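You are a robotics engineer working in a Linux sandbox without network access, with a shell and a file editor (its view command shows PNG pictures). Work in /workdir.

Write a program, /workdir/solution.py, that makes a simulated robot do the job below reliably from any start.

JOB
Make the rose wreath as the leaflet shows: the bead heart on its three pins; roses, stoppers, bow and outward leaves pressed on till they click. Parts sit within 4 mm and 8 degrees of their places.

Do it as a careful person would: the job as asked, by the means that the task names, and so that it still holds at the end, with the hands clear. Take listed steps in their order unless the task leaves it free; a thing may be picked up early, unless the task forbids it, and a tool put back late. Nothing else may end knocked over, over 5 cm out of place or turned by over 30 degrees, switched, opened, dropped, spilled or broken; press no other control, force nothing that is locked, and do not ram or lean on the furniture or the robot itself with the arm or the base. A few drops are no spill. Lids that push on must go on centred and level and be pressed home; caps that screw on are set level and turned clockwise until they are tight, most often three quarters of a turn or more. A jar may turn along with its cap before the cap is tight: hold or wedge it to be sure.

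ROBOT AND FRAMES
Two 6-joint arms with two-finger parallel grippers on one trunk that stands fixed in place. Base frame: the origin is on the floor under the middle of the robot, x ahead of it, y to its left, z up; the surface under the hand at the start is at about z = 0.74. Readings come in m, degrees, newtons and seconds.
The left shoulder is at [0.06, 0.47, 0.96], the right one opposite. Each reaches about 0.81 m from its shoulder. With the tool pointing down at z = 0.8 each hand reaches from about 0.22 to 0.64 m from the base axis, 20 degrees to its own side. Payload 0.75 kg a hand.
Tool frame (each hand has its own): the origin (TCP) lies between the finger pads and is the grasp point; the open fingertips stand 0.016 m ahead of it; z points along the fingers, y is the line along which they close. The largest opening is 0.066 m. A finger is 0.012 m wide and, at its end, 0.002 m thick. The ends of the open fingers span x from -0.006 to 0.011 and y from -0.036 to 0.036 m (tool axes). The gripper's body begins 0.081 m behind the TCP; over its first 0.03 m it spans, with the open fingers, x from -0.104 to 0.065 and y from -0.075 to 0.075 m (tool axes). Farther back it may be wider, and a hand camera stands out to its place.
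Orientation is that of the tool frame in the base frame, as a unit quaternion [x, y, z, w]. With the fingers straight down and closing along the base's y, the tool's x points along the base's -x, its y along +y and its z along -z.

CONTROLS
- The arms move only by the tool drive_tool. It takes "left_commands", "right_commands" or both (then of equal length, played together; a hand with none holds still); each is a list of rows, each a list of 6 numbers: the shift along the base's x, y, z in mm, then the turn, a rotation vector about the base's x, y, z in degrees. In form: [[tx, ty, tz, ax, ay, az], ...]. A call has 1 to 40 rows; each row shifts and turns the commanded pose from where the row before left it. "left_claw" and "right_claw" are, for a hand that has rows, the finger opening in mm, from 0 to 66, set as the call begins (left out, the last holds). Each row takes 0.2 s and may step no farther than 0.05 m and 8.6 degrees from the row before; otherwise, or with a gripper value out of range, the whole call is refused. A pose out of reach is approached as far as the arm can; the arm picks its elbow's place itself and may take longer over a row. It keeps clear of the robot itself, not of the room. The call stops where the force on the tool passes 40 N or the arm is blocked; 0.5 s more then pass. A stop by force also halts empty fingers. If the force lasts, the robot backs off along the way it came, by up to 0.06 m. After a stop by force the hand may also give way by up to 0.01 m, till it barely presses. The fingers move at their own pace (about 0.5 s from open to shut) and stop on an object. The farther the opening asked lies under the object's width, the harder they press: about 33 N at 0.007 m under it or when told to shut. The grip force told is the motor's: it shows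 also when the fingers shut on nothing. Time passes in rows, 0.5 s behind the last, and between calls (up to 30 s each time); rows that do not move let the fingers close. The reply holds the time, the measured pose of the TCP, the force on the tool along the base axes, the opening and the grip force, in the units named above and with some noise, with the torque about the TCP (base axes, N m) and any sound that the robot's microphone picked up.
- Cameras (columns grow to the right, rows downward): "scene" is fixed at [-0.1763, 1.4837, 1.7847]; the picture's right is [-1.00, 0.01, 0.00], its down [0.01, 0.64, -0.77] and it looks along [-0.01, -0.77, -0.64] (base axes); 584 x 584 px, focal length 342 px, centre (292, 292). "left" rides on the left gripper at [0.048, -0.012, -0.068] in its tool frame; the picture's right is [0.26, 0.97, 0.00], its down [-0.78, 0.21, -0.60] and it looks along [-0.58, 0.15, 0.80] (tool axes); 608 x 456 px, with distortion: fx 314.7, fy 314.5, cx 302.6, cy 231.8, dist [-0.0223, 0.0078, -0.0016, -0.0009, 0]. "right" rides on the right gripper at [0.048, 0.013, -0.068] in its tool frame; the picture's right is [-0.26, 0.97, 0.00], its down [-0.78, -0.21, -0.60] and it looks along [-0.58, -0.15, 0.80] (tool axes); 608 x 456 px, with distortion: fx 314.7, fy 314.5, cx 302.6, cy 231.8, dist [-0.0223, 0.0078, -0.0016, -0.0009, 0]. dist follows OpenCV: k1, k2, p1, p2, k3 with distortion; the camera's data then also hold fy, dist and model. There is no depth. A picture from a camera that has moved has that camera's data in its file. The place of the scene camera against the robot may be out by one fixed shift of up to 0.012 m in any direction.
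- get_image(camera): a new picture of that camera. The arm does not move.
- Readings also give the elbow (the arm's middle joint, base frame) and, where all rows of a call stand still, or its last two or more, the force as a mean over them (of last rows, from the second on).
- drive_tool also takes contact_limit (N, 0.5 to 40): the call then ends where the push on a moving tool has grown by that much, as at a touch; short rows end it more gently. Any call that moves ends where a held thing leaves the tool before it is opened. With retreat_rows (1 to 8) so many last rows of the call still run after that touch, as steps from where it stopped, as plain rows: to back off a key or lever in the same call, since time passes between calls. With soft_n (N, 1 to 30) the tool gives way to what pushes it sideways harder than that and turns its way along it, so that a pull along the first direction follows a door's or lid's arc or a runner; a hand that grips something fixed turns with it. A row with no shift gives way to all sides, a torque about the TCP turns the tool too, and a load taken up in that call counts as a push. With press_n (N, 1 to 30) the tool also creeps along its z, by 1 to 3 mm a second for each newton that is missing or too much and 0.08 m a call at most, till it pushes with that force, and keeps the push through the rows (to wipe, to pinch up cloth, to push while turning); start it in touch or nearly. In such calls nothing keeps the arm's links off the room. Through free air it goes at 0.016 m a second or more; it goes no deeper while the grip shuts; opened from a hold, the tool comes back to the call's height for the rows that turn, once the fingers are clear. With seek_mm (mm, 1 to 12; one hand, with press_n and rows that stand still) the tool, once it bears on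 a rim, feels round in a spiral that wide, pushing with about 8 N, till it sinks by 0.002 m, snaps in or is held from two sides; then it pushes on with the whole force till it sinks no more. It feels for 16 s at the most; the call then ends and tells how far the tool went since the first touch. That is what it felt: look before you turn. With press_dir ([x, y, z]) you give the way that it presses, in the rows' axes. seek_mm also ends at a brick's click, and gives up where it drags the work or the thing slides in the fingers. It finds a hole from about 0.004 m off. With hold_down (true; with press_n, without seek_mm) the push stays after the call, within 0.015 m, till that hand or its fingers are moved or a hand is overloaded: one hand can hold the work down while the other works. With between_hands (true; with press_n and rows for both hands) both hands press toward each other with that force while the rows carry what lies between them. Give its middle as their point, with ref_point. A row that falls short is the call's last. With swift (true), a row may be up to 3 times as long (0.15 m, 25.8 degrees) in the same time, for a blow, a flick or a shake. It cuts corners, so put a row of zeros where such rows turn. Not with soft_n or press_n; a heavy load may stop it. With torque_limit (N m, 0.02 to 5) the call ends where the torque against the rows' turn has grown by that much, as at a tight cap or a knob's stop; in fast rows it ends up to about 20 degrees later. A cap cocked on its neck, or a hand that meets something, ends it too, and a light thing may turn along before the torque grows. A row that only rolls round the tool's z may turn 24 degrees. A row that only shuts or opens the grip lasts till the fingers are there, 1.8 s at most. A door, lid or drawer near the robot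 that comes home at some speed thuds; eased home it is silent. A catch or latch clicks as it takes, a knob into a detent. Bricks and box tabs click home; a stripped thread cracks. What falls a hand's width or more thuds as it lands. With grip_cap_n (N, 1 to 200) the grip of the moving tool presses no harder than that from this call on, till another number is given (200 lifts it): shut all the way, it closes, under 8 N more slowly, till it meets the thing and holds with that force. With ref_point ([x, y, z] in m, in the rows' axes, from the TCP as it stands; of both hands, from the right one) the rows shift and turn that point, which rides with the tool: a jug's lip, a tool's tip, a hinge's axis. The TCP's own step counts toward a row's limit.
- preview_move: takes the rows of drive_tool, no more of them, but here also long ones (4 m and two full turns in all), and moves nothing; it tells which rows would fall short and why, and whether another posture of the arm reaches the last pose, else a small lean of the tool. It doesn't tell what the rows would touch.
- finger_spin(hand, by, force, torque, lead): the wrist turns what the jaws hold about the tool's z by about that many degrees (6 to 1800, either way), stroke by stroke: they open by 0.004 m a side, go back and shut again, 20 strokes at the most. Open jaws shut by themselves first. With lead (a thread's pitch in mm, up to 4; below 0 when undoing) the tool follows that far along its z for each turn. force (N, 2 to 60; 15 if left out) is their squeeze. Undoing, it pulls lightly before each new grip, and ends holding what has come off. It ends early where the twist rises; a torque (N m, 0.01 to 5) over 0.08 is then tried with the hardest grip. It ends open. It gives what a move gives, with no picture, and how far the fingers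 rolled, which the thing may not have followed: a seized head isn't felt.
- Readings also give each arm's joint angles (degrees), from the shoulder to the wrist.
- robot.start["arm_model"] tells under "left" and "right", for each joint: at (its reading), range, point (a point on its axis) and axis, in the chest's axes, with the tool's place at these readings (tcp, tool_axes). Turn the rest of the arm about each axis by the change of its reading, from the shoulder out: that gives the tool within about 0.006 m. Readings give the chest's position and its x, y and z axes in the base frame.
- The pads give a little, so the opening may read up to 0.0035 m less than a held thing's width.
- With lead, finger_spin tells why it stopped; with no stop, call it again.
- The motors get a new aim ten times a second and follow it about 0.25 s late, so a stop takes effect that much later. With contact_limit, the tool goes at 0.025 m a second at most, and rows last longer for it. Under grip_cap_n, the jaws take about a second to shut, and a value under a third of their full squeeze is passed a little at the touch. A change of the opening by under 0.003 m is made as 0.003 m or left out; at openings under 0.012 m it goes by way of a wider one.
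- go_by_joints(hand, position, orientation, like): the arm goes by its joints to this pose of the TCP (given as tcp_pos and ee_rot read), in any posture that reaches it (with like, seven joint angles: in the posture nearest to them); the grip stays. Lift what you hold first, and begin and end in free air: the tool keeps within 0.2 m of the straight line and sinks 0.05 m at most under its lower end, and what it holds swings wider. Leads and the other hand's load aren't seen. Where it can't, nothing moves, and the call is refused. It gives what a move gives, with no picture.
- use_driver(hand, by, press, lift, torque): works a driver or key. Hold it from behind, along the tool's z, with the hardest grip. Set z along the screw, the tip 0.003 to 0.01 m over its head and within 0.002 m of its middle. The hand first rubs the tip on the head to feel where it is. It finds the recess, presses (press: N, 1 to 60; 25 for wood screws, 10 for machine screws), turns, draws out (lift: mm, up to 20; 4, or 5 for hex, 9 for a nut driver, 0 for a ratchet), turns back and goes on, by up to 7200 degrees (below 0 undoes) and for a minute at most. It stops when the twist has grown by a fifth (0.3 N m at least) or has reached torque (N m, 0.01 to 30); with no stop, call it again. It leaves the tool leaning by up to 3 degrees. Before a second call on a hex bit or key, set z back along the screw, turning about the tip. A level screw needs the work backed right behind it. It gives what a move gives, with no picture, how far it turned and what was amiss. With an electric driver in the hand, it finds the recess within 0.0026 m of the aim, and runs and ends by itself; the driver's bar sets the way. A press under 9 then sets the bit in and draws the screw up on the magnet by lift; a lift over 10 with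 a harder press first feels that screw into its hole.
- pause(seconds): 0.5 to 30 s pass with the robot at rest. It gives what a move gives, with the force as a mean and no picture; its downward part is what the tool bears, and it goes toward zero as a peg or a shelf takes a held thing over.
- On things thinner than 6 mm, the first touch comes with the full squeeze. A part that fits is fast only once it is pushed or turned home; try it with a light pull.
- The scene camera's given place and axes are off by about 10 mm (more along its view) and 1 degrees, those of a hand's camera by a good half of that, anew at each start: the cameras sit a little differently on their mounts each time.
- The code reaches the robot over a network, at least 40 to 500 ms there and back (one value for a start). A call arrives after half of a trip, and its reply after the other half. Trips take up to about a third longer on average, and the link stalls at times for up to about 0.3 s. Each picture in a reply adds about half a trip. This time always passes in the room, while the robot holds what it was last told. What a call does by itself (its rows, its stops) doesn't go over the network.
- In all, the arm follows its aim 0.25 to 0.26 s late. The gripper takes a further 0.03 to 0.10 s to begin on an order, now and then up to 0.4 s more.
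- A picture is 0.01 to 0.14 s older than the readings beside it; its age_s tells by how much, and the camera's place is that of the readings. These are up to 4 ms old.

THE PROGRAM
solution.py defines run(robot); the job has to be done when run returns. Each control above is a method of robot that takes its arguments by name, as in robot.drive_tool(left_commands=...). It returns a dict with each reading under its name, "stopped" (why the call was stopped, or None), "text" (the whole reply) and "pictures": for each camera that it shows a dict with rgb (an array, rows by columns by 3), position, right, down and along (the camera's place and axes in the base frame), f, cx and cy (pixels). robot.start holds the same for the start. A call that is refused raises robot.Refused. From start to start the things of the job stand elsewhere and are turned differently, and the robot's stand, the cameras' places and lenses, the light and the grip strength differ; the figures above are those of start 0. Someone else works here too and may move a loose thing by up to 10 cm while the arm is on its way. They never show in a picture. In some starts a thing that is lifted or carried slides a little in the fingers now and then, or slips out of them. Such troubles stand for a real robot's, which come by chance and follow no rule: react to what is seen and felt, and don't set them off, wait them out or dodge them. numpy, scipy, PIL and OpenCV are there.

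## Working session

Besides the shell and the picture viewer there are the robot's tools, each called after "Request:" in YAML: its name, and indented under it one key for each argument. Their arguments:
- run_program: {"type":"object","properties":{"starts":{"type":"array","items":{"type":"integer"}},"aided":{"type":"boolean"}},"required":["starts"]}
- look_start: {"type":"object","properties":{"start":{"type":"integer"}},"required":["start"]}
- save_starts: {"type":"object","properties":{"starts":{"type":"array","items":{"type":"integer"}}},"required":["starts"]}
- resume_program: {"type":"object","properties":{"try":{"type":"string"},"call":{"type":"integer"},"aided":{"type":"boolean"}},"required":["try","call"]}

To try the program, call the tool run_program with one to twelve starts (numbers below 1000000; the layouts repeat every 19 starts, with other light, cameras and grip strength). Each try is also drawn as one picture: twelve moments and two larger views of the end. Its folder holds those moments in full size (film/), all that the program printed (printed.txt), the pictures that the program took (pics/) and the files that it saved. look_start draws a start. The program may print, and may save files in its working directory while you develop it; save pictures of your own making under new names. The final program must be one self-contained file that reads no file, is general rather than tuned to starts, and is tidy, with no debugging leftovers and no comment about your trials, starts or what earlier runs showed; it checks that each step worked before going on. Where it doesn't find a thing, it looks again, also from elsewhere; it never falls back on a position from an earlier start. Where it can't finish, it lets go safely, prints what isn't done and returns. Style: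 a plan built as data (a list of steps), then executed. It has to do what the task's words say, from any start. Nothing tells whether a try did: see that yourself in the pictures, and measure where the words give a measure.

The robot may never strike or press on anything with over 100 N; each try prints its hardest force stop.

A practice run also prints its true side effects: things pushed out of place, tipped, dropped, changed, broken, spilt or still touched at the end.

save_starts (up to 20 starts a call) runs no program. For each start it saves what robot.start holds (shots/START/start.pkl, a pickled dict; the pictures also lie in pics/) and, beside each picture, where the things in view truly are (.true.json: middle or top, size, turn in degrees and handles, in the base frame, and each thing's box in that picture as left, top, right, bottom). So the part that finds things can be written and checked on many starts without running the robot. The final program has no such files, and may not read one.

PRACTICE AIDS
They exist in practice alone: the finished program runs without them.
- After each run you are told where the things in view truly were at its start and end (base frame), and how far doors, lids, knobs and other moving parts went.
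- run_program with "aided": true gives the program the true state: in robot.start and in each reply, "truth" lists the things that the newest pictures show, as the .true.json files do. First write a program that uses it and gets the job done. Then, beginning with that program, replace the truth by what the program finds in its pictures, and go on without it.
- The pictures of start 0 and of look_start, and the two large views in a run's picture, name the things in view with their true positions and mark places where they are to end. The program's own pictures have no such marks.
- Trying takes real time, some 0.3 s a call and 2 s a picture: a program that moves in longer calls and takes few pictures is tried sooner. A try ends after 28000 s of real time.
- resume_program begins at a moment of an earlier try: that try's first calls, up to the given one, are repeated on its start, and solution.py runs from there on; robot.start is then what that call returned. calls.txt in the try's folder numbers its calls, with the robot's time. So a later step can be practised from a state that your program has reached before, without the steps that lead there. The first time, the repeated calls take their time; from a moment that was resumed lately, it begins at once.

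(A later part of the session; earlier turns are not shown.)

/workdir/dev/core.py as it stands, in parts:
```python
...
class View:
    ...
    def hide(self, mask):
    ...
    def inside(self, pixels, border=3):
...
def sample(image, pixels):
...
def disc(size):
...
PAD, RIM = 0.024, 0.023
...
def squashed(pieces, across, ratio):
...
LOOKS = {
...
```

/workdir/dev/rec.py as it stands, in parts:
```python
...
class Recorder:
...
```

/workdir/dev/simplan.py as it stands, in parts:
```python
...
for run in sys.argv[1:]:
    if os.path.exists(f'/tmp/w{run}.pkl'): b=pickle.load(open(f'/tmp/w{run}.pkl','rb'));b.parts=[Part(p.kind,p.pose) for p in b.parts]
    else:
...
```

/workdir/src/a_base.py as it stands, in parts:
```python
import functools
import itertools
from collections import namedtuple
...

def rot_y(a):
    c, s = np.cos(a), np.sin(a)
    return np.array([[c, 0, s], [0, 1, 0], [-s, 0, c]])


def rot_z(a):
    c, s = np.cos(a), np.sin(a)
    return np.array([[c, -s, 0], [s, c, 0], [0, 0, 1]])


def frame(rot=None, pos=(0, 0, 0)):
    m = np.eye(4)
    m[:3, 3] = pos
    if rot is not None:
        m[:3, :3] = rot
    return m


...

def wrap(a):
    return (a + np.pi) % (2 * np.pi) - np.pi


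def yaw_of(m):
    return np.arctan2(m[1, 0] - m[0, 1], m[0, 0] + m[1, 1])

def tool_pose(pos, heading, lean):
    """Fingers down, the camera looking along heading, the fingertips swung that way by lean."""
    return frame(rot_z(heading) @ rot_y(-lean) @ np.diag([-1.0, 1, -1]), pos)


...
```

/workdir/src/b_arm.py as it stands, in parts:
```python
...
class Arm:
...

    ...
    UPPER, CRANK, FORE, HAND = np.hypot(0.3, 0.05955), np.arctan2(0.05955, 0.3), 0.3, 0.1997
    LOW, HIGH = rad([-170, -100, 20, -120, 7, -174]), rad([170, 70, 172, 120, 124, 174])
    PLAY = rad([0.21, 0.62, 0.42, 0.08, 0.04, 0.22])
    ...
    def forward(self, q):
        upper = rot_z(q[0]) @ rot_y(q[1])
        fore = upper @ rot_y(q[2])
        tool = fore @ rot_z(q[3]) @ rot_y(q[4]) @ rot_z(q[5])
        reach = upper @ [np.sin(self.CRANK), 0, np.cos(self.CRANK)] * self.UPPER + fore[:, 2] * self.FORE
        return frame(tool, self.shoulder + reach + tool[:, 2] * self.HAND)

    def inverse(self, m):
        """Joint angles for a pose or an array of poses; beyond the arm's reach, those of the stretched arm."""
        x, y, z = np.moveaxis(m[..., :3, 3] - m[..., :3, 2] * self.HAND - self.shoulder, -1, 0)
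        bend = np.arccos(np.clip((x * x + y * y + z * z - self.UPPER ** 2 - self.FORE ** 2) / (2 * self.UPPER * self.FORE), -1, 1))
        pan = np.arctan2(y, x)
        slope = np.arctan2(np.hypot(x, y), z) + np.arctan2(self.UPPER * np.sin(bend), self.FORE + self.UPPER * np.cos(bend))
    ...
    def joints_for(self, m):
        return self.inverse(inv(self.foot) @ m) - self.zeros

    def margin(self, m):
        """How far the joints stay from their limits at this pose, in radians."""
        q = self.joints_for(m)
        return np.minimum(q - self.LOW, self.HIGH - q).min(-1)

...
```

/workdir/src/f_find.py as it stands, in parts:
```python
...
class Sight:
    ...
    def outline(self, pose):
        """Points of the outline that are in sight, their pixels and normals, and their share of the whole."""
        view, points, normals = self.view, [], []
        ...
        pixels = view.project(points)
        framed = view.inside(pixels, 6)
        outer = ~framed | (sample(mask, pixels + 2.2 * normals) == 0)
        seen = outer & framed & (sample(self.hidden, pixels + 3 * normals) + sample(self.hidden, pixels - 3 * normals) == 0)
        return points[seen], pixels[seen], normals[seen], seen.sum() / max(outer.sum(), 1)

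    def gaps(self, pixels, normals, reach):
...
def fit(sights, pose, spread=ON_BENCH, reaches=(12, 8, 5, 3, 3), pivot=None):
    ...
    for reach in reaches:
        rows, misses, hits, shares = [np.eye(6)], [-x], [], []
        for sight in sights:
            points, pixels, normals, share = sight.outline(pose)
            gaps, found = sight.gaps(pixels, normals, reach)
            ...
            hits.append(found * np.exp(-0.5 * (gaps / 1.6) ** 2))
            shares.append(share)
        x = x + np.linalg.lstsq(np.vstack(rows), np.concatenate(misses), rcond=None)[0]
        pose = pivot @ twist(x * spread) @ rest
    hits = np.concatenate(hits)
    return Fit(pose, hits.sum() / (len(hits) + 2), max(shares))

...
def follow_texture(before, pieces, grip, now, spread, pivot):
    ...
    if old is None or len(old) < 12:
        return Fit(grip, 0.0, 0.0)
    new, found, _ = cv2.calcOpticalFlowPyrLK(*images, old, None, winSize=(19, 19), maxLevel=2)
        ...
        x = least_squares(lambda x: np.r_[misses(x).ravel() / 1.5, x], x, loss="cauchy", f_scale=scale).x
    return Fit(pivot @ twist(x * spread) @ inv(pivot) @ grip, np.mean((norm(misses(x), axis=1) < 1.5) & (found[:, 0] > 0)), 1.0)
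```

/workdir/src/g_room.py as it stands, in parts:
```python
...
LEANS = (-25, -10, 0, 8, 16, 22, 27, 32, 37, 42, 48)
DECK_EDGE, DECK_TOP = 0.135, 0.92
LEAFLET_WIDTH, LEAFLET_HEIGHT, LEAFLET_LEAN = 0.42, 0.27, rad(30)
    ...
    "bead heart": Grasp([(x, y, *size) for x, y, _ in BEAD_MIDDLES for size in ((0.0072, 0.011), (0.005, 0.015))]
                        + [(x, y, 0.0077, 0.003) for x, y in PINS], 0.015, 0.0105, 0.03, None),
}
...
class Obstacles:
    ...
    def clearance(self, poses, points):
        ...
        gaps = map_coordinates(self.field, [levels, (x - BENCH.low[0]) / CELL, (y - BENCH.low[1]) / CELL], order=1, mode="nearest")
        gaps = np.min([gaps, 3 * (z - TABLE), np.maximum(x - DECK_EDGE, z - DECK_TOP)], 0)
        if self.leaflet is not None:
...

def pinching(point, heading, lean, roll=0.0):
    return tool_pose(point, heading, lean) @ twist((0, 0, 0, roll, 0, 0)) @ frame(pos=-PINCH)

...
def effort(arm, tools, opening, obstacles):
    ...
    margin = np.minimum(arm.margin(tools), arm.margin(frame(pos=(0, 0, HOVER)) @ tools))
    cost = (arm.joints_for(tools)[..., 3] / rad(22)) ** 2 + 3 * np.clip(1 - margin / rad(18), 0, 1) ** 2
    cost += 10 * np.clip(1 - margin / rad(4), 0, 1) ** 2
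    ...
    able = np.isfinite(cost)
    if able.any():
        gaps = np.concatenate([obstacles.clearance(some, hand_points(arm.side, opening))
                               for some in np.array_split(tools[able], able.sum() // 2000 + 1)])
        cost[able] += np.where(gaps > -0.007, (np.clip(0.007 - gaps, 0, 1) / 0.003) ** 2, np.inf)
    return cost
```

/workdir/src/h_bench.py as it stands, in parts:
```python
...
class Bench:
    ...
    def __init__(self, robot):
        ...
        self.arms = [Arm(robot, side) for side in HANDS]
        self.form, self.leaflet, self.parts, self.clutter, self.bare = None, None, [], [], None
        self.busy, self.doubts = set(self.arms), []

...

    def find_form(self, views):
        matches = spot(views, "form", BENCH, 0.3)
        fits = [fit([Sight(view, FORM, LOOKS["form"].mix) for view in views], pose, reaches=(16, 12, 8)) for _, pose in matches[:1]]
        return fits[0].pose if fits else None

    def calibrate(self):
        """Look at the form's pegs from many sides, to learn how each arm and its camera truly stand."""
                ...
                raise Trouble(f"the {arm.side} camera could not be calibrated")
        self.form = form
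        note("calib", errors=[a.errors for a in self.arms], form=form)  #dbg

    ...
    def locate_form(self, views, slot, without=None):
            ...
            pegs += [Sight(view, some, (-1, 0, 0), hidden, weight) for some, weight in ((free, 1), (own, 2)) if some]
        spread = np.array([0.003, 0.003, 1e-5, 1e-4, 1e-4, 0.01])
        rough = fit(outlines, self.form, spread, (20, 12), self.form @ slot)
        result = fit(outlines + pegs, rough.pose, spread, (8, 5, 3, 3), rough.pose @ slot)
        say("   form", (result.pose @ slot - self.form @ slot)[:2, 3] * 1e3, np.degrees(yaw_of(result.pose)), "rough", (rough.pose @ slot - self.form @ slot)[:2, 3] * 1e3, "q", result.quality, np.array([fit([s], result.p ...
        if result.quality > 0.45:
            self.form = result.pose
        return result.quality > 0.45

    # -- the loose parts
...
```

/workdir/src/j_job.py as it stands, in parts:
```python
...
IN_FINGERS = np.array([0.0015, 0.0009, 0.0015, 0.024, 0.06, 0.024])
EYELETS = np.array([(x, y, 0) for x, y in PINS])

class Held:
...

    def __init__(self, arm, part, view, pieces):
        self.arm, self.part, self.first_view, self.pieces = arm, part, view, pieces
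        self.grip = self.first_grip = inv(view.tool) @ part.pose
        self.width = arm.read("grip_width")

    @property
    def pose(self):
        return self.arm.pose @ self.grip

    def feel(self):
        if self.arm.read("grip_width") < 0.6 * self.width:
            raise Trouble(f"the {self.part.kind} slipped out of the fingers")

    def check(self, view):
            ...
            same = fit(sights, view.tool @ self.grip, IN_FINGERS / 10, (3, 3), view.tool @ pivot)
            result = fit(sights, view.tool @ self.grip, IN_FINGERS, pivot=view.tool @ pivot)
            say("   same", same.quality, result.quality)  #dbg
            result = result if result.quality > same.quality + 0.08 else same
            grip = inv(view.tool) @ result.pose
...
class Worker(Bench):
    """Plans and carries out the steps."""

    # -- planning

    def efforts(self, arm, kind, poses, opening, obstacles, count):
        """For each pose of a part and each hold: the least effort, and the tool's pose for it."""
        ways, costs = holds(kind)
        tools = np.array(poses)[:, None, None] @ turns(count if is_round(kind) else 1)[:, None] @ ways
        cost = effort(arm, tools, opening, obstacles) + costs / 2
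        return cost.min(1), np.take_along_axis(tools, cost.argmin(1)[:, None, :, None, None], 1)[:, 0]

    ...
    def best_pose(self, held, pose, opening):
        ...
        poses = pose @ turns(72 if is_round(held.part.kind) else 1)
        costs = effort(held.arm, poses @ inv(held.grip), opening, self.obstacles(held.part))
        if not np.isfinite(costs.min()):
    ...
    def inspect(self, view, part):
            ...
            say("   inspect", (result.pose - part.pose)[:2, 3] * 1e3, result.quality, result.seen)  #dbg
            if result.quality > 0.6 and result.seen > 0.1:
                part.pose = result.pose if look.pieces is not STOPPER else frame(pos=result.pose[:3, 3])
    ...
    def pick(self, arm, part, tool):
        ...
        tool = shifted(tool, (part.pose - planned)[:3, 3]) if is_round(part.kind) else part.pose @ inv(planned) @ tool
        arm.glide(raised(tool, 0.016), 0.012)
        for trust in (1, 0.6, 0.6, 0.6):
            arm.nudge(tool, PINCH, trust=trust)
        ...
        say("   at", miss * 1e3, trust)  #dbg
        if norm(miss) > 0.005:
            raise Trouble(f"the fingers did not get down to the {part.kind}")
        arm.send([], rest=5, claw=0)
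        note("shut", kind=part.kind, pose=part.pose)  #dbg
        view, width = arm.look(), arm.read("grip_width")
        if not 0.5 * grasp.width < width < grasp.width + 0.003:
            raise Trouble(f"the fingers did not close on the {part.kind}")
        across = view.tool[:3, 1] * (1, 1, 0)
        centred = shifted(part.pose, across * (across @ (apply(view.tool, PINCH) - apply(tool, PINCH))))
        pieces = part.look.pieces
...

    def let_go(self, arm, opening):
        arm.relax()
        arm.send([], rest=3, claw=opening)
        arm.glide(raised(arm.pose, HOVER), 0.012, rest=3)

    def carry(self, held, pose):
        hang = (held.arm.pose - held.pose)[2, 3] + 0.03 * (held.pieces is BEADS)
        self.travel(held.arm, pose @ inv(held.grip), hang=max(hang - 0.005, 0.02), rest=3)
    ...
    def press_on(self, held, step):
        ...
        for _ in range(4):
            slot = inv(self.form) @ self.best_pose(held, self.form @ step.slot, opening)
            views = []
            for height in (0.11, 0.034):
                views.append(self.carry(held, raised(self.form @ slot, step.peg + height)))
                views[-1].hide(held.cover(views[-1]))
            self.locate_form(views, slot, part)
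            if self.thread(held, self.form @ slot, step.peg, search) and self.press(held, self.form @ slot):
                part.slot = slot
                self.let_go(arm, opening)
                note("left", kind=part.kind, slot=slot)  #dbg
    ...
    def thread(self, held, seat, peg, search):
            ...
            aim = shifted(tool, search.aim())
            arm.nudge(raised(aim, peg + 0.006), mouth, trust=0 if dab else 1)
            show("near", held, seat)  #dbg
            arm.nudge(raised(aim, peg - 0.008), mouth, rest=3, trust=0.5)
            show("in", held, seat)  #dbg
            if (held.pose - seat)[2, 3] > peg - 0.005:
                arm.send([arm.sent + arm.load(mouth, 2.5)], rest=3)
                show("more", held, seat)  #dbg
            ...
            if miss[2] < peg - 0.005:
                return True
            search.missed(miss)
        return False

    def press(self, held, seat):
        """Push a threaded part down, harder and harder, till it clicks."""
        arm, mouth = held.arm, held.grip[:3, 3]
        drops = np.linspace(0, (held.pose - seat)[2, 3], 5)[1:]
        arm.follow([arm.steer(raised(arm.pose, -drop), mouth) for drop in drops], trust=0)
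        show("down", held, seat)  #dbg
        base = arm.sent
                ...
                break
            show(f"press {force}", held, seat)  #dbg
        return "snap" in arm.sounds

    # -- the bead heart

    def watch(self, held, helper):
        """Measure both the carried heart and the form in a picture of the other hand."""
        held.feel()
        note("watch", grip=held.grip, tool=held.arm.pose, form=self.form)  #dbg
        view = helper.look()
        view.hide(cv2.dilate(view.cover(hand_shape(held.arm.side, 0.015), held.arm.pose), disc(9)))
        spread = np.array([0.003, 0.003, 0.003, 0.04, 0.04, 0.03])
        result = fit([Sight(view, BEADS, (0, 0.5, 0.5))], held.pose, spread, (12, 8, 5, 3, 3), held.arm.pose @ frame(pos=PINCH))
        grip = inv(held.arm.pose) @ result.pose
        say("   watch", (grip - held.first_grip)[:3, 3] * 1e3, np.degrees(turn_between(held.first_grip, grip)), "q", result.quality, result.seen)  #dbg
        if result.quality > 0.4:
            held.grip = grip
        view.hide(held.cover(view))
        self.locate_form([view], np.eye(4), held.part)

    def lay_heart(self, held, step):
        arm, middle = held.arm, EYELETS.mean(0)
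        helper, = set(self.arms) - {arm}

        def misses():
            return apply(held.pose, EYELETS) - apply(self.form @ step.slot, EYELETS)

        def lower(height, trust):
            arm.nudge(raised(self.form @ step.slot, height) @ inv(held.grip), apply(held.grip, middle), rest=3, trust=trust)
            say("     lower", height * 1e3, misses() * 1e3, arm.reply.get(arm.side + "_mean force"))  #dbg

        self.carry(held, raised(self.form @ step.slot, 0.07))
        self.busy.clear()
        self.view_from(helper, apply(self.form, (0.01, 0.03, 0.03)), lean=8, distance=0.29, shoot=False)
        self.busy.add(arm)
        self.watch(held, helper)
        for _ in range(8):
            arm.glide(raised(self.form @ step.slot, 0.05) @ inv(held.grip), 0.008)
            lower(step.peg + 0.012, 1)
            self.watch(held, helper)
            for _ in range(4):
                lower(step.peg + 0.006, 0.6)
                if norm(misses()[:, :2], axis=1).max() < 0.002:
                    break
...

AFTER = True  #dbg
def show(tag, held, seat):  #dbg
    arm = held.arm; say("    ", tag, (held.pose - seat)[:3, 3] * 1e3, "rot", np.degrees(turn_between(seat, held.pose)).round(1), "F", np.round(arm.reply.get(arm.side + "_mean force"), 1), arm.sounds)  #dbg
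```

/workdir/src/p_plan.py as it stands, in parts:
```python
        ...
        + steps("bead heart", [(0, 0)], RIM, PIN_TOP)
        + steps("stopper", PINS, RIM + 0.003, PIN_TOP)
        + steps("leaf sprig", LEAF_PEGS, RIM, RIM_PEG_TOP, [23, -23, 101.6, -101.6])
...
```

```bash
cd /workdir; cp -r src /tmp/src_011; python3 - <<'E'
def edit(p,*pairs):
    s=open(p).read()
    for a,b in pairs:
        assert s.count(a)==1,(p,a,s.count(a))
        s=s.replace(a,b)
    open(p,'w').write(s)
edit('src/a_base.py',
('''def rot_y(a):
    c, s = np.cos(a), np.sin(a)
    return np.array([[c, 0, s], [0, 1, 0], [-s, 0, c]])


def rot_z(a):
    c, s = np.cos(a), np.sin(a)
    return np.array([[c, -s, 0], [s, c, 0], [0, 0, 1]])


def frame(rot=None, pos=(0, 0, 0)):
    m = np.eye(4)
    m[:3, 3] = pos
    if rot is not None:
        m[:3, :3] = rot
    return m
''','''def rot_about(axis, angle):
    i, j = (axis + 1) % 3, (axis + 2) % 3
    m = np.zeros(np.shape(angle) + (3, 3))
    m[..., axis, axis] = 1
    m[..., i, i] = m[..., j, j] = np.cos(angle)
    m[..., j, i], m[..., i, j] = np.sin(angle), -np.sin(angle)
    return m


rot_x, rot_y, rot_z = (functools.partial(rot_about, axis) for axis in range(3))


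def frame(rot=np.eye(3), pos=(0, 0, 0)):
    m = np.zeros(rot.shape[:-2] + (4, 4))
    m[..., :3, :3], m[..., :3, 3], m[..., 3, 3] = rot, pos, 1
    return m
'''),
('''def wrap(a):
    return (a + np.pi) % (2 * np.pi) - np.pi


''',''),
('''def tool_pose(pos, heading, lean):
    """Fingers down, the camera looking along heading, the fingertips swung that way by lean."""
    return frame(rot_z(heading) @ rot_y(-lean) @ np.diag([-1.0, 1, -1]), pos)
''','''def tool_pose(pos, heading, lean, roll=0.0):
    """Fingers down, the camera looking along heading, the fingertips swung that way by lean and sideways by roll."""
    return frame(rot_z(heading) @ rot_y(np.pi - lean) @ rot_x(roll), pos)
'''))
edit('src/b_arm.py',
('''        upper = rot_z(q[0]) @ rot_y(q[1])
        fore = upper @ rot_y(q[2])
        tool = fore @ rot_z(q[3]) @ rot_y(q[4]) @ rot_z(q[5])
        reach = upper @ [np.sin(self.CRANK), 0, np.cos(self.CRANK)] * self.UPPER + fore[:, 2] * self.FORE
        return frame(tool, self.shoulder + reach + tool[:, 2] * self.HAND)
''','''        """The pose that the motors tell at these joint angles."""
        upper = rot_z(q[..., 0]) @ rot_y(q[..., 1])
        fore = upper @ rot_y(q[..., 2])
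        tool = fore @ rot_z(q[..., 3]) @ rot_y(q[..., 4]) @ rot_z(q[..., 5])
        reach = upper @ [np.sin(self.CRANK), 0, np.cos(self.CRANK)] * self.UPPER + fore[..., 2] * self.FORE
        return frame(tool, self.shoulder + reach + tool[..., 2] * self.HAND)
'''),
('''beyond the arm's reach, those of the stretched arm."""''','''beyond the arm's reach, those of the nearly stretched arm."""'''),
('''        bend = np.arccos(np.clip((x * x + y * y + z * z - self.UPPER ** 2 - self.FORE ** 2) / (2 * self.UPPER * self.FORE), -1, 1))
''','''        cosine = (x * x + y * y + z * z - self.UPPER ** 2 - self.FORE ** 2) / (2 * self.UPPER * self.FORE)
        bend = np.arccos(np.clip(cosine, -1, np.cos(least_bend)))
'''),
("def inverse(self, m):","def inverse(self, m, least_bend=0.0):"),
("        return self.inverse(inv(self.foot) @ m) - self.zeros","        return self.inverse(inv(self.foot) @ m, self.LOW[2] - self.CRANK - 0.001) - self.zeros"),
('''        q = self.joints_for(m)
        return np.minimum(q - self.LOW, self.HIGH - q).min(-1)''','''        q = self.inverse(inv(self.foot) @ m) - self.zeros
        return np.minimum(q - self.LOW, self.HIGH - q).min(-1)'''),
('''        """Joint angles for a pose or an array of poses; beyond the arm's reach, those of the nearly stretched arm."""''',
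 '''        """Joint angles for a told pose or an array of them. Poses too far off are drawn in toward the shoulder."""'''),
("rad([-170, -100, 20, -120, 7, -174])","rad([-170, -100, 22, -120, 7, -174])"),
)
edit('src/f_find.py',
('''        """Points of the outline that are in sight, their pixels and normals, and their share of the whole."""''','''        """Points of the outline that are in sight, with their pixels and normals."""'''),
('''        framed = view.inside(pixels, 6)
        outer = ~framed | (sample(mask, pixels + 2.2 * normals) == 0)
        seen = outer & framed & (sample(self.hidden, pixels + 3 * normals) + sample(self.hidden, pixels - 3 * normals) == 0)
        return points[seen], pixels[seen], normals[seen], seen.sum() / max(outer.sum(), 1)
''','''        seen = view.inside(pixels, 6) & (sample(mask, pixels + 2.2 * normals) == 0)
        seen &= sample(self.hidden, pixels + 3 * normals) + sample(self.hidden, pixels - 3 * normals) == 0
        return points[seen], pixels[seen], normals[seen]
'''),
("rows, misses, hits, shares = [np.eye(6)], [-x], [], []","rows, misses, hits = [np.eye(6)], [-x], []"),
("points, pixels, normals, share = sight.outline(pose)","points, pixels, normals = sight.outline(pose)"),
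("            shares.append(share)\n",""),
("max(shares))","len(hits))"),
("return Fit(grip, 0.0, 0.0)","return Fit(grip, 0.0, 0)"),
("(found[:, 0] > 0)), 1.0)","(found[:, 0] > 0)), len(old))"),
)
edit('src/g_room.py',
("DECK_EDGE, DECK_TOP = 0.135, 0.92","DECK_EDGE, DECK_TOP = 0.18, 0.84"),
("0.015, 0.0105, 0.03, None)","0.015, 0.0098, 0.03, None)"),
("gaps = np.min([gaps, 3 * (z - TABLE), np.maximum(x - DECK_EDGE, z - DECK_TOP)], 0)","gaps = np.minimum(gaps, 3 * (z - TABLE))"),
("tool_pose(point, heading, lean) @ twist((0, 0, 0, roll, 0, 0)) @ frame","tool_pose(point, heading, lean, roll) @ frame"),
('''    cost = (arm.joints_for(tools)[..., 3] / rad(22)) ** 2 + 3''','''    joints, points = arm.joints_for(tools), hand_points(arm.side, opening)
    cost = (joints[..., 3] / rad(22)) ** 2 + 3'''),
('''    if able.any():
        gaps = np.concatenate([obstacles.clearance(some, hand_points(arm.side, opening))
                               for some in np.array_split(tools[able], able.sum() // 2000 + 1)])
        cost[able] += np.where(gaps > -0.007, (np.clip(0.007 - gaps, 0, 1) / 0.003) ** 2, np.inf)
    return cost
''','''    for some in np.array_split(np.argwhere(able), able.sum() // 2000 + 1):
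        some = tuple(some.T)
        for gaps, least in ((obstacles.clearance(tools[some], points), -0.007),
                            (deck_clearance(arm.forward(joints[some]), points), 0.0)):
            cost[some] += np.where(gaps > least, (np.clip(0.008 - gaps, 0, 1) / 0.0033) ** 2, np.inf)
    return cost
'''),
('''def pinching(''','''def deck_clearance(told_poses, points):
    """The room to the front of the robot's own deck, from which the arms keep off."""
    x, _, z = np.moveaxis(told_poses[..., :3, :3] @ points.T + told_poses[..., :3, 3:], -2, 0)
    return np.maximum(x - DECK_EDGE, z - DECK_TOP).min(-1)


def pinching('''),
)
edit('src/h_bench.py',
('''        self.busy, self.doubts = set(self.arms), []''','''        self.busy, self.doubts, self.surveys = set(self.arms), [], 0'''),
('''    def find_form(self, views):
        matches = spot(views, "form", BENCH, 0.3)
        fits = [fit([Sight(view, FORM, LOOKS["form"].mix) for view in views], pose, reaches=(16, 12, 8)) for _, pose in matches[:1]]
        return fits[0].pose if fits else None

''',''),
("        self.form = form\n","        self.form = self.form_home = form\n"),
("self.form, self.leaflet, self.parts, self.clutter, self.bare = None, None, [], [], None","self.form = self.form_home = self.leaflet = self.bare = None\n        self.parts, self.clutter = [], []"),
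('''        spread = np.array([0.003, 0.003, 1e-5, 1e-4, 1e-4, 0.01])
        rough = fit(outlines, self.form, spread, (20, 12), self.form @ slot)
        result = fit(outlines + pegs, rough.pose, spread, (8, 5, 3, 3), rough.pose @ slot)
''','''        spread = np.array([0.003, 0.003, 1e-5, 1e-4, 1e-4, 0.01])
        for shift in [(0, 0, 0), *circle(0.011, n=6)]:
            rough = fit(outlines, shifted(self.form, shift), spread, (20, 12), self.form @ slot)
            result = fit(outlines + pegs, rough.pose, spread, (8, 5, 3, 3), rough.pose @ slot)
            if result.quality > 0.6: break  #dbg
            say("   form weak", result.quality)  #dbg
'''),
(''', "q", result.quality, np.array([fit([s], result.pose, spread * 1e-3, (3,)).seen for s in outlines + pegs]))  #dbg
        if result.quality > 0.45:
            self.form = result.pose
        return result.quality > 0.45
''',''', "q", result.quality, result.seen)  #dbg
        if result.quality > 0.6:
            self.form = result.pose
        return result.quality > 0.6

    def find_form(self, views):
        """Find the form again, even if it has been moved far."""
        if not self.locate_form(views, np.eye(4)):
            for _, pose in spot(views, "form", Area.around(self.form[:3, 3], 0.35), 0.3)[:1]:
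                self.form = fit([Sight(view, FORM, LOOKS["form"].mix) for view in views], pose, reaches=(16, 12, 8)).pose
                self.locate_form(views, np.eye(4))
'''),
('''        views = []
        for arm in self.arms[::-1]:
            for x, y, lean in SURVEY_VIEWS[arm.side]:
                self.travel(arm, tool_pose((x, y, 1.03), rad(-12) * np.sign(y), rad(lean)), rest=3, claw=0.066)
                note("survey")  #dbg
                views.append(arm.look())
''','''        views, aside = [], (0, 0.04, -0.04)[self.surveys % 3]
        self.surveys += 1
        for arm in self.arms[::-1]:
            for x, y, lean in SURVEY_VIEWS[arm.side]:
                pose = tool_pose((x, y + aside * np.sign(y), 1.03), rad(-12) * np.sign(y), rad(lean))
                self.travel(arm, pose, rest=3, claw=0.066)
                note("survey")  #dbg
                views.append(arm.look())
        self.find_form(views)
'''),
)
s=open('src/h_bench.py').read()
s=s.replace('''            if result.quality > 0.6: break  #dbg
            say("   form weak", result.quality)  #dbg
''','''            say("   form", (result.pose @ slot - self.form @ slot)[:2, 3] * 1e3, np.degrees(yaw_of(result.pose)), "q", result.quality, result.seen)  #dbg
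            if result.quality > 0.6:
                self.form = result.pose
                return True
        return False
''')
i=s.index('        say("   form", (result.pose @ slot - self.form @ slot)[:2, 3] * 1e3, np.degrees(yaw_of(result.pose)), "rough"');j=s.index("\n    def find_form")
s=s[:i]+s[j:];open('src/h_bench.py','w').write(s)

edit('src/j_job.py',
('''    def __init__(self, arm, part, view, pieces):
        self.arm, self.part, self.first_view, self.pieces = arm, part, view, pieces
        self.grip = self.first_grip = inv(view.tool) @ part.pose
        self.width = arm.read("grip_width")

    @property
    def pose(self):
        return self.arm.pose @ self.grip

    def feel(self):
        if self.arm.read("grip_width") < 0.6 * self.width:
            raise Trouble(f"the {self.part.kind} slipped out of the fingers")
''','''    def __init__(self, arm, part, view):
        self.arm, self.part, self.first_view = arm, part, view
        self.grip = self.first_grip = inv(view.tool) @ part.pose

    @property
    def pose(self):
        return self.arm.pose @ self.grip

    @property
    def pieces(self):
        pieces, ratio = self.part.look.pieces, (self.arm.read("grip_width") + 0.0008) / self.part.grasp.width
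        return pieces if pieces is BEADS else squashed(pieces, self.grip[1, :3], min(ratio, 1))

    @property
    def there(self):
        return self.arm.read("grip_width") > 0.35 * self.part.grasp.width

    def feel(self):
        if not self.there:
            raise Trouble(f"the {self.part.kind} slipped out of the fingers")

    def measure(self):
        """Find the part's exact place in the fingers as they have just shut on it."""
        view, rose = self.first_view, self.part.look.pieces is ROSE
        sights, spread = [Sight(view, self.pieces, self.part.look.mix)], np.array([0.002, 0.002, 0.0003, 0.005, 0.005, 0.06])
        result = fit(sights, self.pose, spread)
        if rose and result.quality < 0.72:
            result = max(result, fit_turned(sights, self.pose, spread), key=lambda result: result.quality)
        say("   shut", (result.pose - self.pose)[:3, 3] * 1e3, np.degrees(turn_between(self.pose, result.pose)), result.quality, "w", self.arm.read("grip_width") * 1e3, "g", self.arm.read("grasp_force"), "grip", (inv(view.tool) @ result.pose)[:3, 3] * 1e3)  #dbg
        if result.quality > 0.4:
            self.grip = self.first_grip = inv(view.tool) @ result.pose
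'''),
('''            result = fit(sights, view.tool @ self.grip, IN_FINGERS, pivot=view.tool @ pivot)
            say("   same", same.quality, result.quality)  #dbg
''','''            slides = SLIDES if same.quality < 0.5 else SLIDES[:1]
            result = max((fit(sights, view.tool @ pivot @ slide @ inv(pivot) @ self.grip, IN_FINGERS, pivot=view.tool @ pivot)
                          for slide in slides), key=lambda result: result.quality * min(result.seen, 30))
            say("   same", same.quality, result.quality, result.seen)  #dbg
'''),
('''EYELETS =''','''SLIDES = [twist((0, 0, dz, 0, rad(tilt), 0)) for dz in (0, 0.005, -0.005, -0.01) for tilt in (0, 12, -12)]
EYELETS ='''),
('''    """Plans and carries out the steps."""

''','''    """Plans and carries out the steps."""

    def __init__(self, robot):
        super().__init__(robot)
        self.held, self.aim, self.bad_aims = None, None, []

'''),
('''        cost = effort(arm, tools, opening, obstacles) + costs / 2
''','''        cost = self.effort(arm, tools, opening, obstacles) + costs / 2
'''),
('''    def efforts(self''','''    def effort(self, arm, tools, opening, obstacles):
        """The effort at these tool poses, raised for those that are like one at which this arm has failed."""
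        cost = effort(arm, tools, opening, obstacles)
        for bad in [tool for other, tool in self.bad_aims if other is arm]:
            gaps = tools - bad
            cost += 3 * ((norm(gaps[..., :3, 3], axis=-1) < 0.02) & (norm(gaps[..., :3, :3], axis=(-1, -2)) < 0.6))
        return cost

    def efforts(self'''),
("costs = effort(held.arm, poses @ inv(held.grip)","costs = self.effort(held.arm, poses @ inv(held.grip)"),
("result.quality > 0.6 and result.seen > 0.1:","result.quality > 0.6 and result.seen > 15:"),
('''        arm.glide(raised(tool, 0.016), 0.012)
''','''        self.aim = arm, tool
        arm.glide(raised(tool, 0.016), 0.012)
'''),
("        if norm(miss) > 0.005:\n","        if norm(miss) > 0.0045 or miss[2] > 0.0028:\n"),
('''        view, width = arm.look(), arm.read("grip_width")
        if not 0.5 * grasp.width < width < grasp.width + 0.003:
''','''        view = arm.look()
        if not 0.5 * grasp.width < arm.read("grip_width") < grasp.width + 0.003:
'''),
)
s=open('src/j_job.py').read()
i=s.index("        centred = shifted(part.pose");j=s.index("    def let_go")
s=s[:i]+'''        part.pose = shifted(part.pose, across * (across @ (apply(view.tool, PINCH) - apply(tool, PINCH))))
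        self.held = Held(arm, part, view)
        self.held.measure()
        return self.held

'''+s[j:]
open('src/j_job.py','w').write(s)
edit('src/j_job.py',
('''        arm.relax()
        arm.send([], rest=3, claw=opening)
''','''        arm.relax()
        arm.send([], rest=3, claw=opening)
        self.held = None
'''),
("0.03 * (held.pieces is BEADS)",'0.03 * (held.part.kind == "bead heart")'),
('''            slot = inv(self.form) @ self.best_pose(held, self.form @ step.slot, opening)
            views = []
''','''            slot = inv(self.form) @ self.best_pose(held, self.form @ step.slot, opening)
            self.aim, views = (arm, self.form @ slot @ inv(held.grip)), []
'''),
('''            self.locate_form(views, slot, part)
            if self.thread(held, self.form @ slot, step.peg, search) and self.press(held, self.form @ slot):
                part.slot = slot
''','''            if not self.locate_form(views, slot, part):
                raise Trouble("the form is no longer where it was")
            if self.thread(held, self.form @ slot, step.peg, search):
                self.press(held, self.form @ slot)
            arm.relax()
            if "snap" in arm.sounds:
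                part.slot = slot
                self.draw_home(held)
'''),
('''                return
            arm.relax()
        raise Trouble(f"the {part.kind} did not go on its peg")
''','''                return True
        raise Trouble(f"the {part.kind} did not go on its peg")

    def draw_home(self, held):
        """Pressing makes the form creep. Draw it back a little by the part that has just clicked on."""
        back = (self.form_home @ held.part.slot - held.pose)[:3, 3] * (1, 1, 0)
        if 0.005 < norm(back) < 0.04:
            held.arm.nudge(shifted(held.arm.pose, back * 0.005 / norm(back)), held.grip[:3, 3])
            say("   drawn", back * 1e3, (self.form_home @ held.part.slot - held.pose)[:3, 3] * 1e3)  #dbg
'''),
('''            arm.nudge(raised(aim, peg + 0.006), mouth, trust=0 if dab else 1)
            show("near", held, seat)  #dbg
''','''            arm.nudge(raised(aim, peg + 0.006), mouth, trust=0 if dab else 1)
            show("near", held, seat)  #dbg
            if norm((apply(arm.pose, mouth) - apply(aim, mouth))[:2]) > 0.003:
                arm.nudge(raised(aim, peg + 0.005), mouth)
                show("near", held, seat)  #dbg
'''),
('''            show(f"press {force}", held, seat)  #dbg
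        return "snap" in arm.sounds
''','''            show(f"press {force}", held, seat)  #dbg
'''),
('np.round(arm.reply.get(arm.side + "_mean force"), 1)','np.round(arm.reply.get(arm.side + "_mean force") or 0, 1)'),
)
s=open('src/j_job.py').read()
i=s.index("    # -- the bead heart");j=s.index("AFTER = True")
s=s[:i]+'''    # -- the bead heart

    def watch(self, held, helper):
        """Measure both the heart and the form in a picture of the other hand. Returns how far off the eyelets are."""
        note("watch", grip=held.grip, tool=held.arm.pose, form=self.form)  #dbg
        view = helper.look()
        view.hide(cv2.dilate(view.cover(hand_shape(held.arm.side, held.arm.read("grip_width")), held.arm.pose), disc(9)))
        sights, pivot = [Sight(view, BEADS, (0, 0.5, 0.5))], held.pose @ inv(held.first_grip) @ frame(pos=PINCH)
        spread = np.array([0.003, 0.003, 0.003, 0.04, 0.04, 0.03])
        result = fit(sights, held.pose, spread, pivot=pivot)
        if result.quality < 0.5:
            result = max((fit(sights, pivot @ twist((0, 0, 0, *rad(turn))) @ inv(pivot) @ held.pose, spread, pivot=pivot)
                          for turn in itertools.product((0, 8, -8), (0, 10, -10), (0, 4, -4))), key=lambda result: result.quality)
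        grip = inv(held.arm.pose) @ result.pose
        say("   watch", (grip - held.first_grip)[:3, 3] * 1e3, np.degrees(turn_between(held.first_grip, grip)), "q", result.quality, result.seen)  #dbg
        if result.quality < 0.35:
            raise Trouble("the bead heart is not where the hand should hold it")
        held.grip = grip
        view.hide(held.cover(view))
        self.locate_form([view], np.eye(4), held.part)
        say("     seen", self.eyelet_misses(held) * 1e3)  #dbg
        return self.eyelet_misses(held)

    def eyelet_misses(self, held):
        return apply(held.pose, EYELETS) - apply(raised(self.form, RIM), EYELETS)

    def lay_heart(self, held, step):
        arm, part = held.arm, held.part
        helper, = set(self.arms) - {arm}

        def lower(height, trust):
            goal = raised(self.form @ step.slot, height) @ inv(held.grip)
            arm.nudge(goal, apply(held.grip, EYELETS.mean(0)), rest=3, trust=trust)
            say("     lower", height * 1e3, self.eyelet_misses(held) * 1e3, arm.reply.get(arm.side + "_mean force"))  #dbg
            held.feel()

        self.travel(arm, raised(self.form @ step.slot, 0.07) @ inv(held.grip), hang=0.05, rest=3)
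        held.feel()
        self.aim, self.busy = (arm, self.form @ step.slot @ inv(held.grip)), set()
        self.view_from(helper, apply(self.form, (0.01, 0.03, 0.03)), lean=8, distance=0.29, shoot=False)
        self.busy.add(arm)
        self.watch(held, helper)
        for _ in range(8):
            arm.glide(raised(self.form @ step.slot, 0.045) @ inv(held.grip), 0.008)
            lower(step.peg + 0.012, 1)
            self.watch(held, helper)
            for _ in range(4):
                lower(step.peg + 0.006, 0.6)
                if norm(self.eyelet_misses(held)[:, :2], axis=1).max() < 0.002:
                    break
            lower(step.peg - 0.009, 0.5)
            misses = self.watch(held, helper)
            if norm(misses[:, :2], axis=1).max() < 0.004 and misses[:, 2].max() < step.peg - 0.003:
                lower(0.002, 0)
                self.watch(held, helper)  #dbg
                lying = held.pose
                self.let_go(arm, part.grasp.width + SPARE_OPENING)
                held.grip = inv(arm.pose) @ lying
                misses = self.watch(held, helper)
                part.pose = held.pose
                if norm(misses[:, :2], axis=1).max() < 0.004 and misses[:, 2].max() < 0.006:
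                    part.slot = step.slot
                return part.slot is not None
            arm.relax()
        raise Trouble("the bead heart did not go on its pins")

    # -- a whole step

    def attempt(self, step):
        """Make one move toward a step. Returns whether the step is done."""
        self.aim = None
        move = self.choose(step)
        say(step.kind, step.slot[:2, 3] * 1e3, move.arm.side, "from", move.part.pose[:2, 3] * 1e3, "cost", move.cost, "lean", np.degrees(np.arccos(-move.tool[2, 2])), "via", None if move.spot is None else move.spot[:2, 3] * 1e3, "call", self.robot.n)  #dbg
        held = self.pick(move.arm, move.part, move.tool)
        if held is None:
            return False
        if move.spot is not None:
            self.set_down(held, move.spot)
            return False
        return self.lay_heart(held, step) if step.kind == "bead heart" else self.press_on(held, step)

    def free_hands(self):
        """Put back what is held, open the fingers and lift them."""
        held = self.held
        if held and held.there:
            arm, tool = held.arm, held.first_view.tool
            with contextlib.suppress(Trouble):
                self.travel(arm, raised(tool, 0.03), hang=0.05)
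                arm.glide(raised(tool, 0.002), 0.008, rest=3)
        for arm in self.busy | ({held.arm} if held else set()):
            self.let_go(arm, arm.read("grip_width") + 0.008)

    def do(self, step):
        """Bring one part to its place, whatever goes wrong on the way. Returns whether that worked."""
        for _ in range(10):
            try:
                if self.stale:
                    self.survey()
                    self.stale = False
                if self.attempt(step):
                    return True
            except Trouble as trouble:
                print(f"{step.kind}: {trouble}")
                say("TROUBLE", str(trouble), "call", self.robot.n, [(a.reply["stopped"], a.sounds, a.read("grip_width"), a.pose[:3, 3].round(3).tolist()) for a in self.busy])  #dbg
                if self.aim and (not self.held or self.held.there):
                    self.bad_aims.append(self.aim)
                self.free_hands()
                self.stale = True
        return False


'''+s[j:]
s=s.replace("self.held, self.aim, self.bad_aims = None, None, []","self.held, self.aim, self.bad_aims, self.stale = None, None, [], True")
open('src/j_job.py','w').write(s)
edit('src/a_base.py',("import functools\n","import contextlib\nimport functools\n"))
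edit('src/p_plan.py',("RIM + 0.003","RIM + 0.0035"))
E
cat > dev/e8.py <<'E'
def go(robot):
    w=Worker(robot);w.calibrate();S=this_start()
    for step in PLAN:
        if not w.do(step): say('FAILED',step.kind)
        robot.save()
    for arm in w.arms:
        for turn,lean in((0,0),(0,25)):
            note('final',form=w.form,slots=[(p.kind,p.slot) for p in w.parts]);w.view_from(arm,apply(w.form,(0.01,0,0.03)),turn,lean,0.3)
    for a in list(w.busy): w.park(a)
E
python3 dev/build.py dev/rec.py dev/e8.py; cd dev; sed -i 's/b.parts=\[Part(p.kind,p.pose) for p in b.parts\]$/b.parts=[Part(p.kind,p.pose) for p in b.parts];b.bad_aims=[]/' simplan.py; time python3 simplan.py 011_start0 011_start2 011_start3 011_start4
```

```text
pink[-19.  28.]r c6.0 l0 via[228. -28.] | pink[27. 80.]r c5.1 l0 via[228. -28.] | pink[ 78. -91.]r c5.7 l16 via[340.  20.] | pink[78. 91.]r c6.0 l22 via[340.  20.] | bead[0. 0.]l c6.6 l10  | [-29.7  74.2   9.8] 45.443894182880925
stop[123.   0.]l c3.9 l8  | stop[-46.  85.]l c1.3 l10  | stop[-46. -85.]l c12.7 l27  | leaf[141.  98.]l c0.1 l0  | leaf[141. -98.]l c5.8 l8  | leaf[ 39. 150.]l c0.1 l0  | leaf[  39. -150.]l c2.2 l0  | bow[-126.    0.]l c6.3 l0  | 

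pink[27. 80.]r c5.6 l0 via[324. -92.] | pink[78. 91.]r c6.4 l16 via[324. -92.] | bead[0. 0.]l c6.8 l10  | [-29.7 -74.2   9.8] -39.8917279071921
stop[123.   0.]l c4.0 l8  | stop[-46.  85.]l c0.4 l0  | stop[-46. -85.]l c16.9 l32 via[ 340. -108.] | stop[-46. -85.]r c0.4 l0  | leaf[141.  98.]l c0.1 l0  | leaf[141. -98.]l c3.4 l22  | leaf[ 39. 150.]l c0.1 l0  | leaf[  39. -150.]l c7.5 l22 via[ 324. -124.] | leaf[  39. -150.]r c0.0 l0  | bow[-126.    0.]r c6.4 l0  | 

crea[82. 36.]r c5.3 l0 via[228. -76.] | pink[27. 80.]r c5.3 l0 via[228. -76.] | pink[78. 91.]r c6.6 l22 via[228. -76.] | bead[0. 0.]l c6.8 l10  | [-29.7  74.2   9.8] 44.43862267153466
stop[123.   0.]l c4.0 l16  | stop[-46.  85.]l c0.7 l0  | stop[-46. -85.]l c5.4 l16  | leaf[141.  98.]l c0.1 l0  | leaf[141. -98.]l c8.0 l27  | leaf[ 39. 150.]l c0.0 l0  | leaf[  39. -150.]l c5.9 l0 via[244.  20.] | leaf[  39. -150.]r c0.0 l0  | bow[-126.    0.]l c6.3 l0  | 

pink[27. 80.]r c5.4 l0 via[340. -76.] | pink[78. 91.]r c5.8 l0 via[228. -92.] | bead[0. 0.]l c6.7 l10  | [-29.7  74.2   9.8] 44.881553369301926
stop[123.   0.]l c3.9 l16  | stop[-46.  85.]l c0.4 l0  | stop[-46. -85.]l c0.3 l8  | leaf[141.  98.]l c0.1 l0  | leaf[141. -98.]l c9.0 l0 via[260. 148.] | leaf[141. -98.]l c5.7 l27  | leaf[ 39. 150.]l c0.1 l0  | leaf[  39. -150.]l c6.7 l16 via[356. -92.] | leaf[  39. -150.]r c0.0 l0  | bow[-126.    0.]l c6.3 l0  | 

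real	1m32.644s
user	1m28.496s
sys	0m3.746s
```

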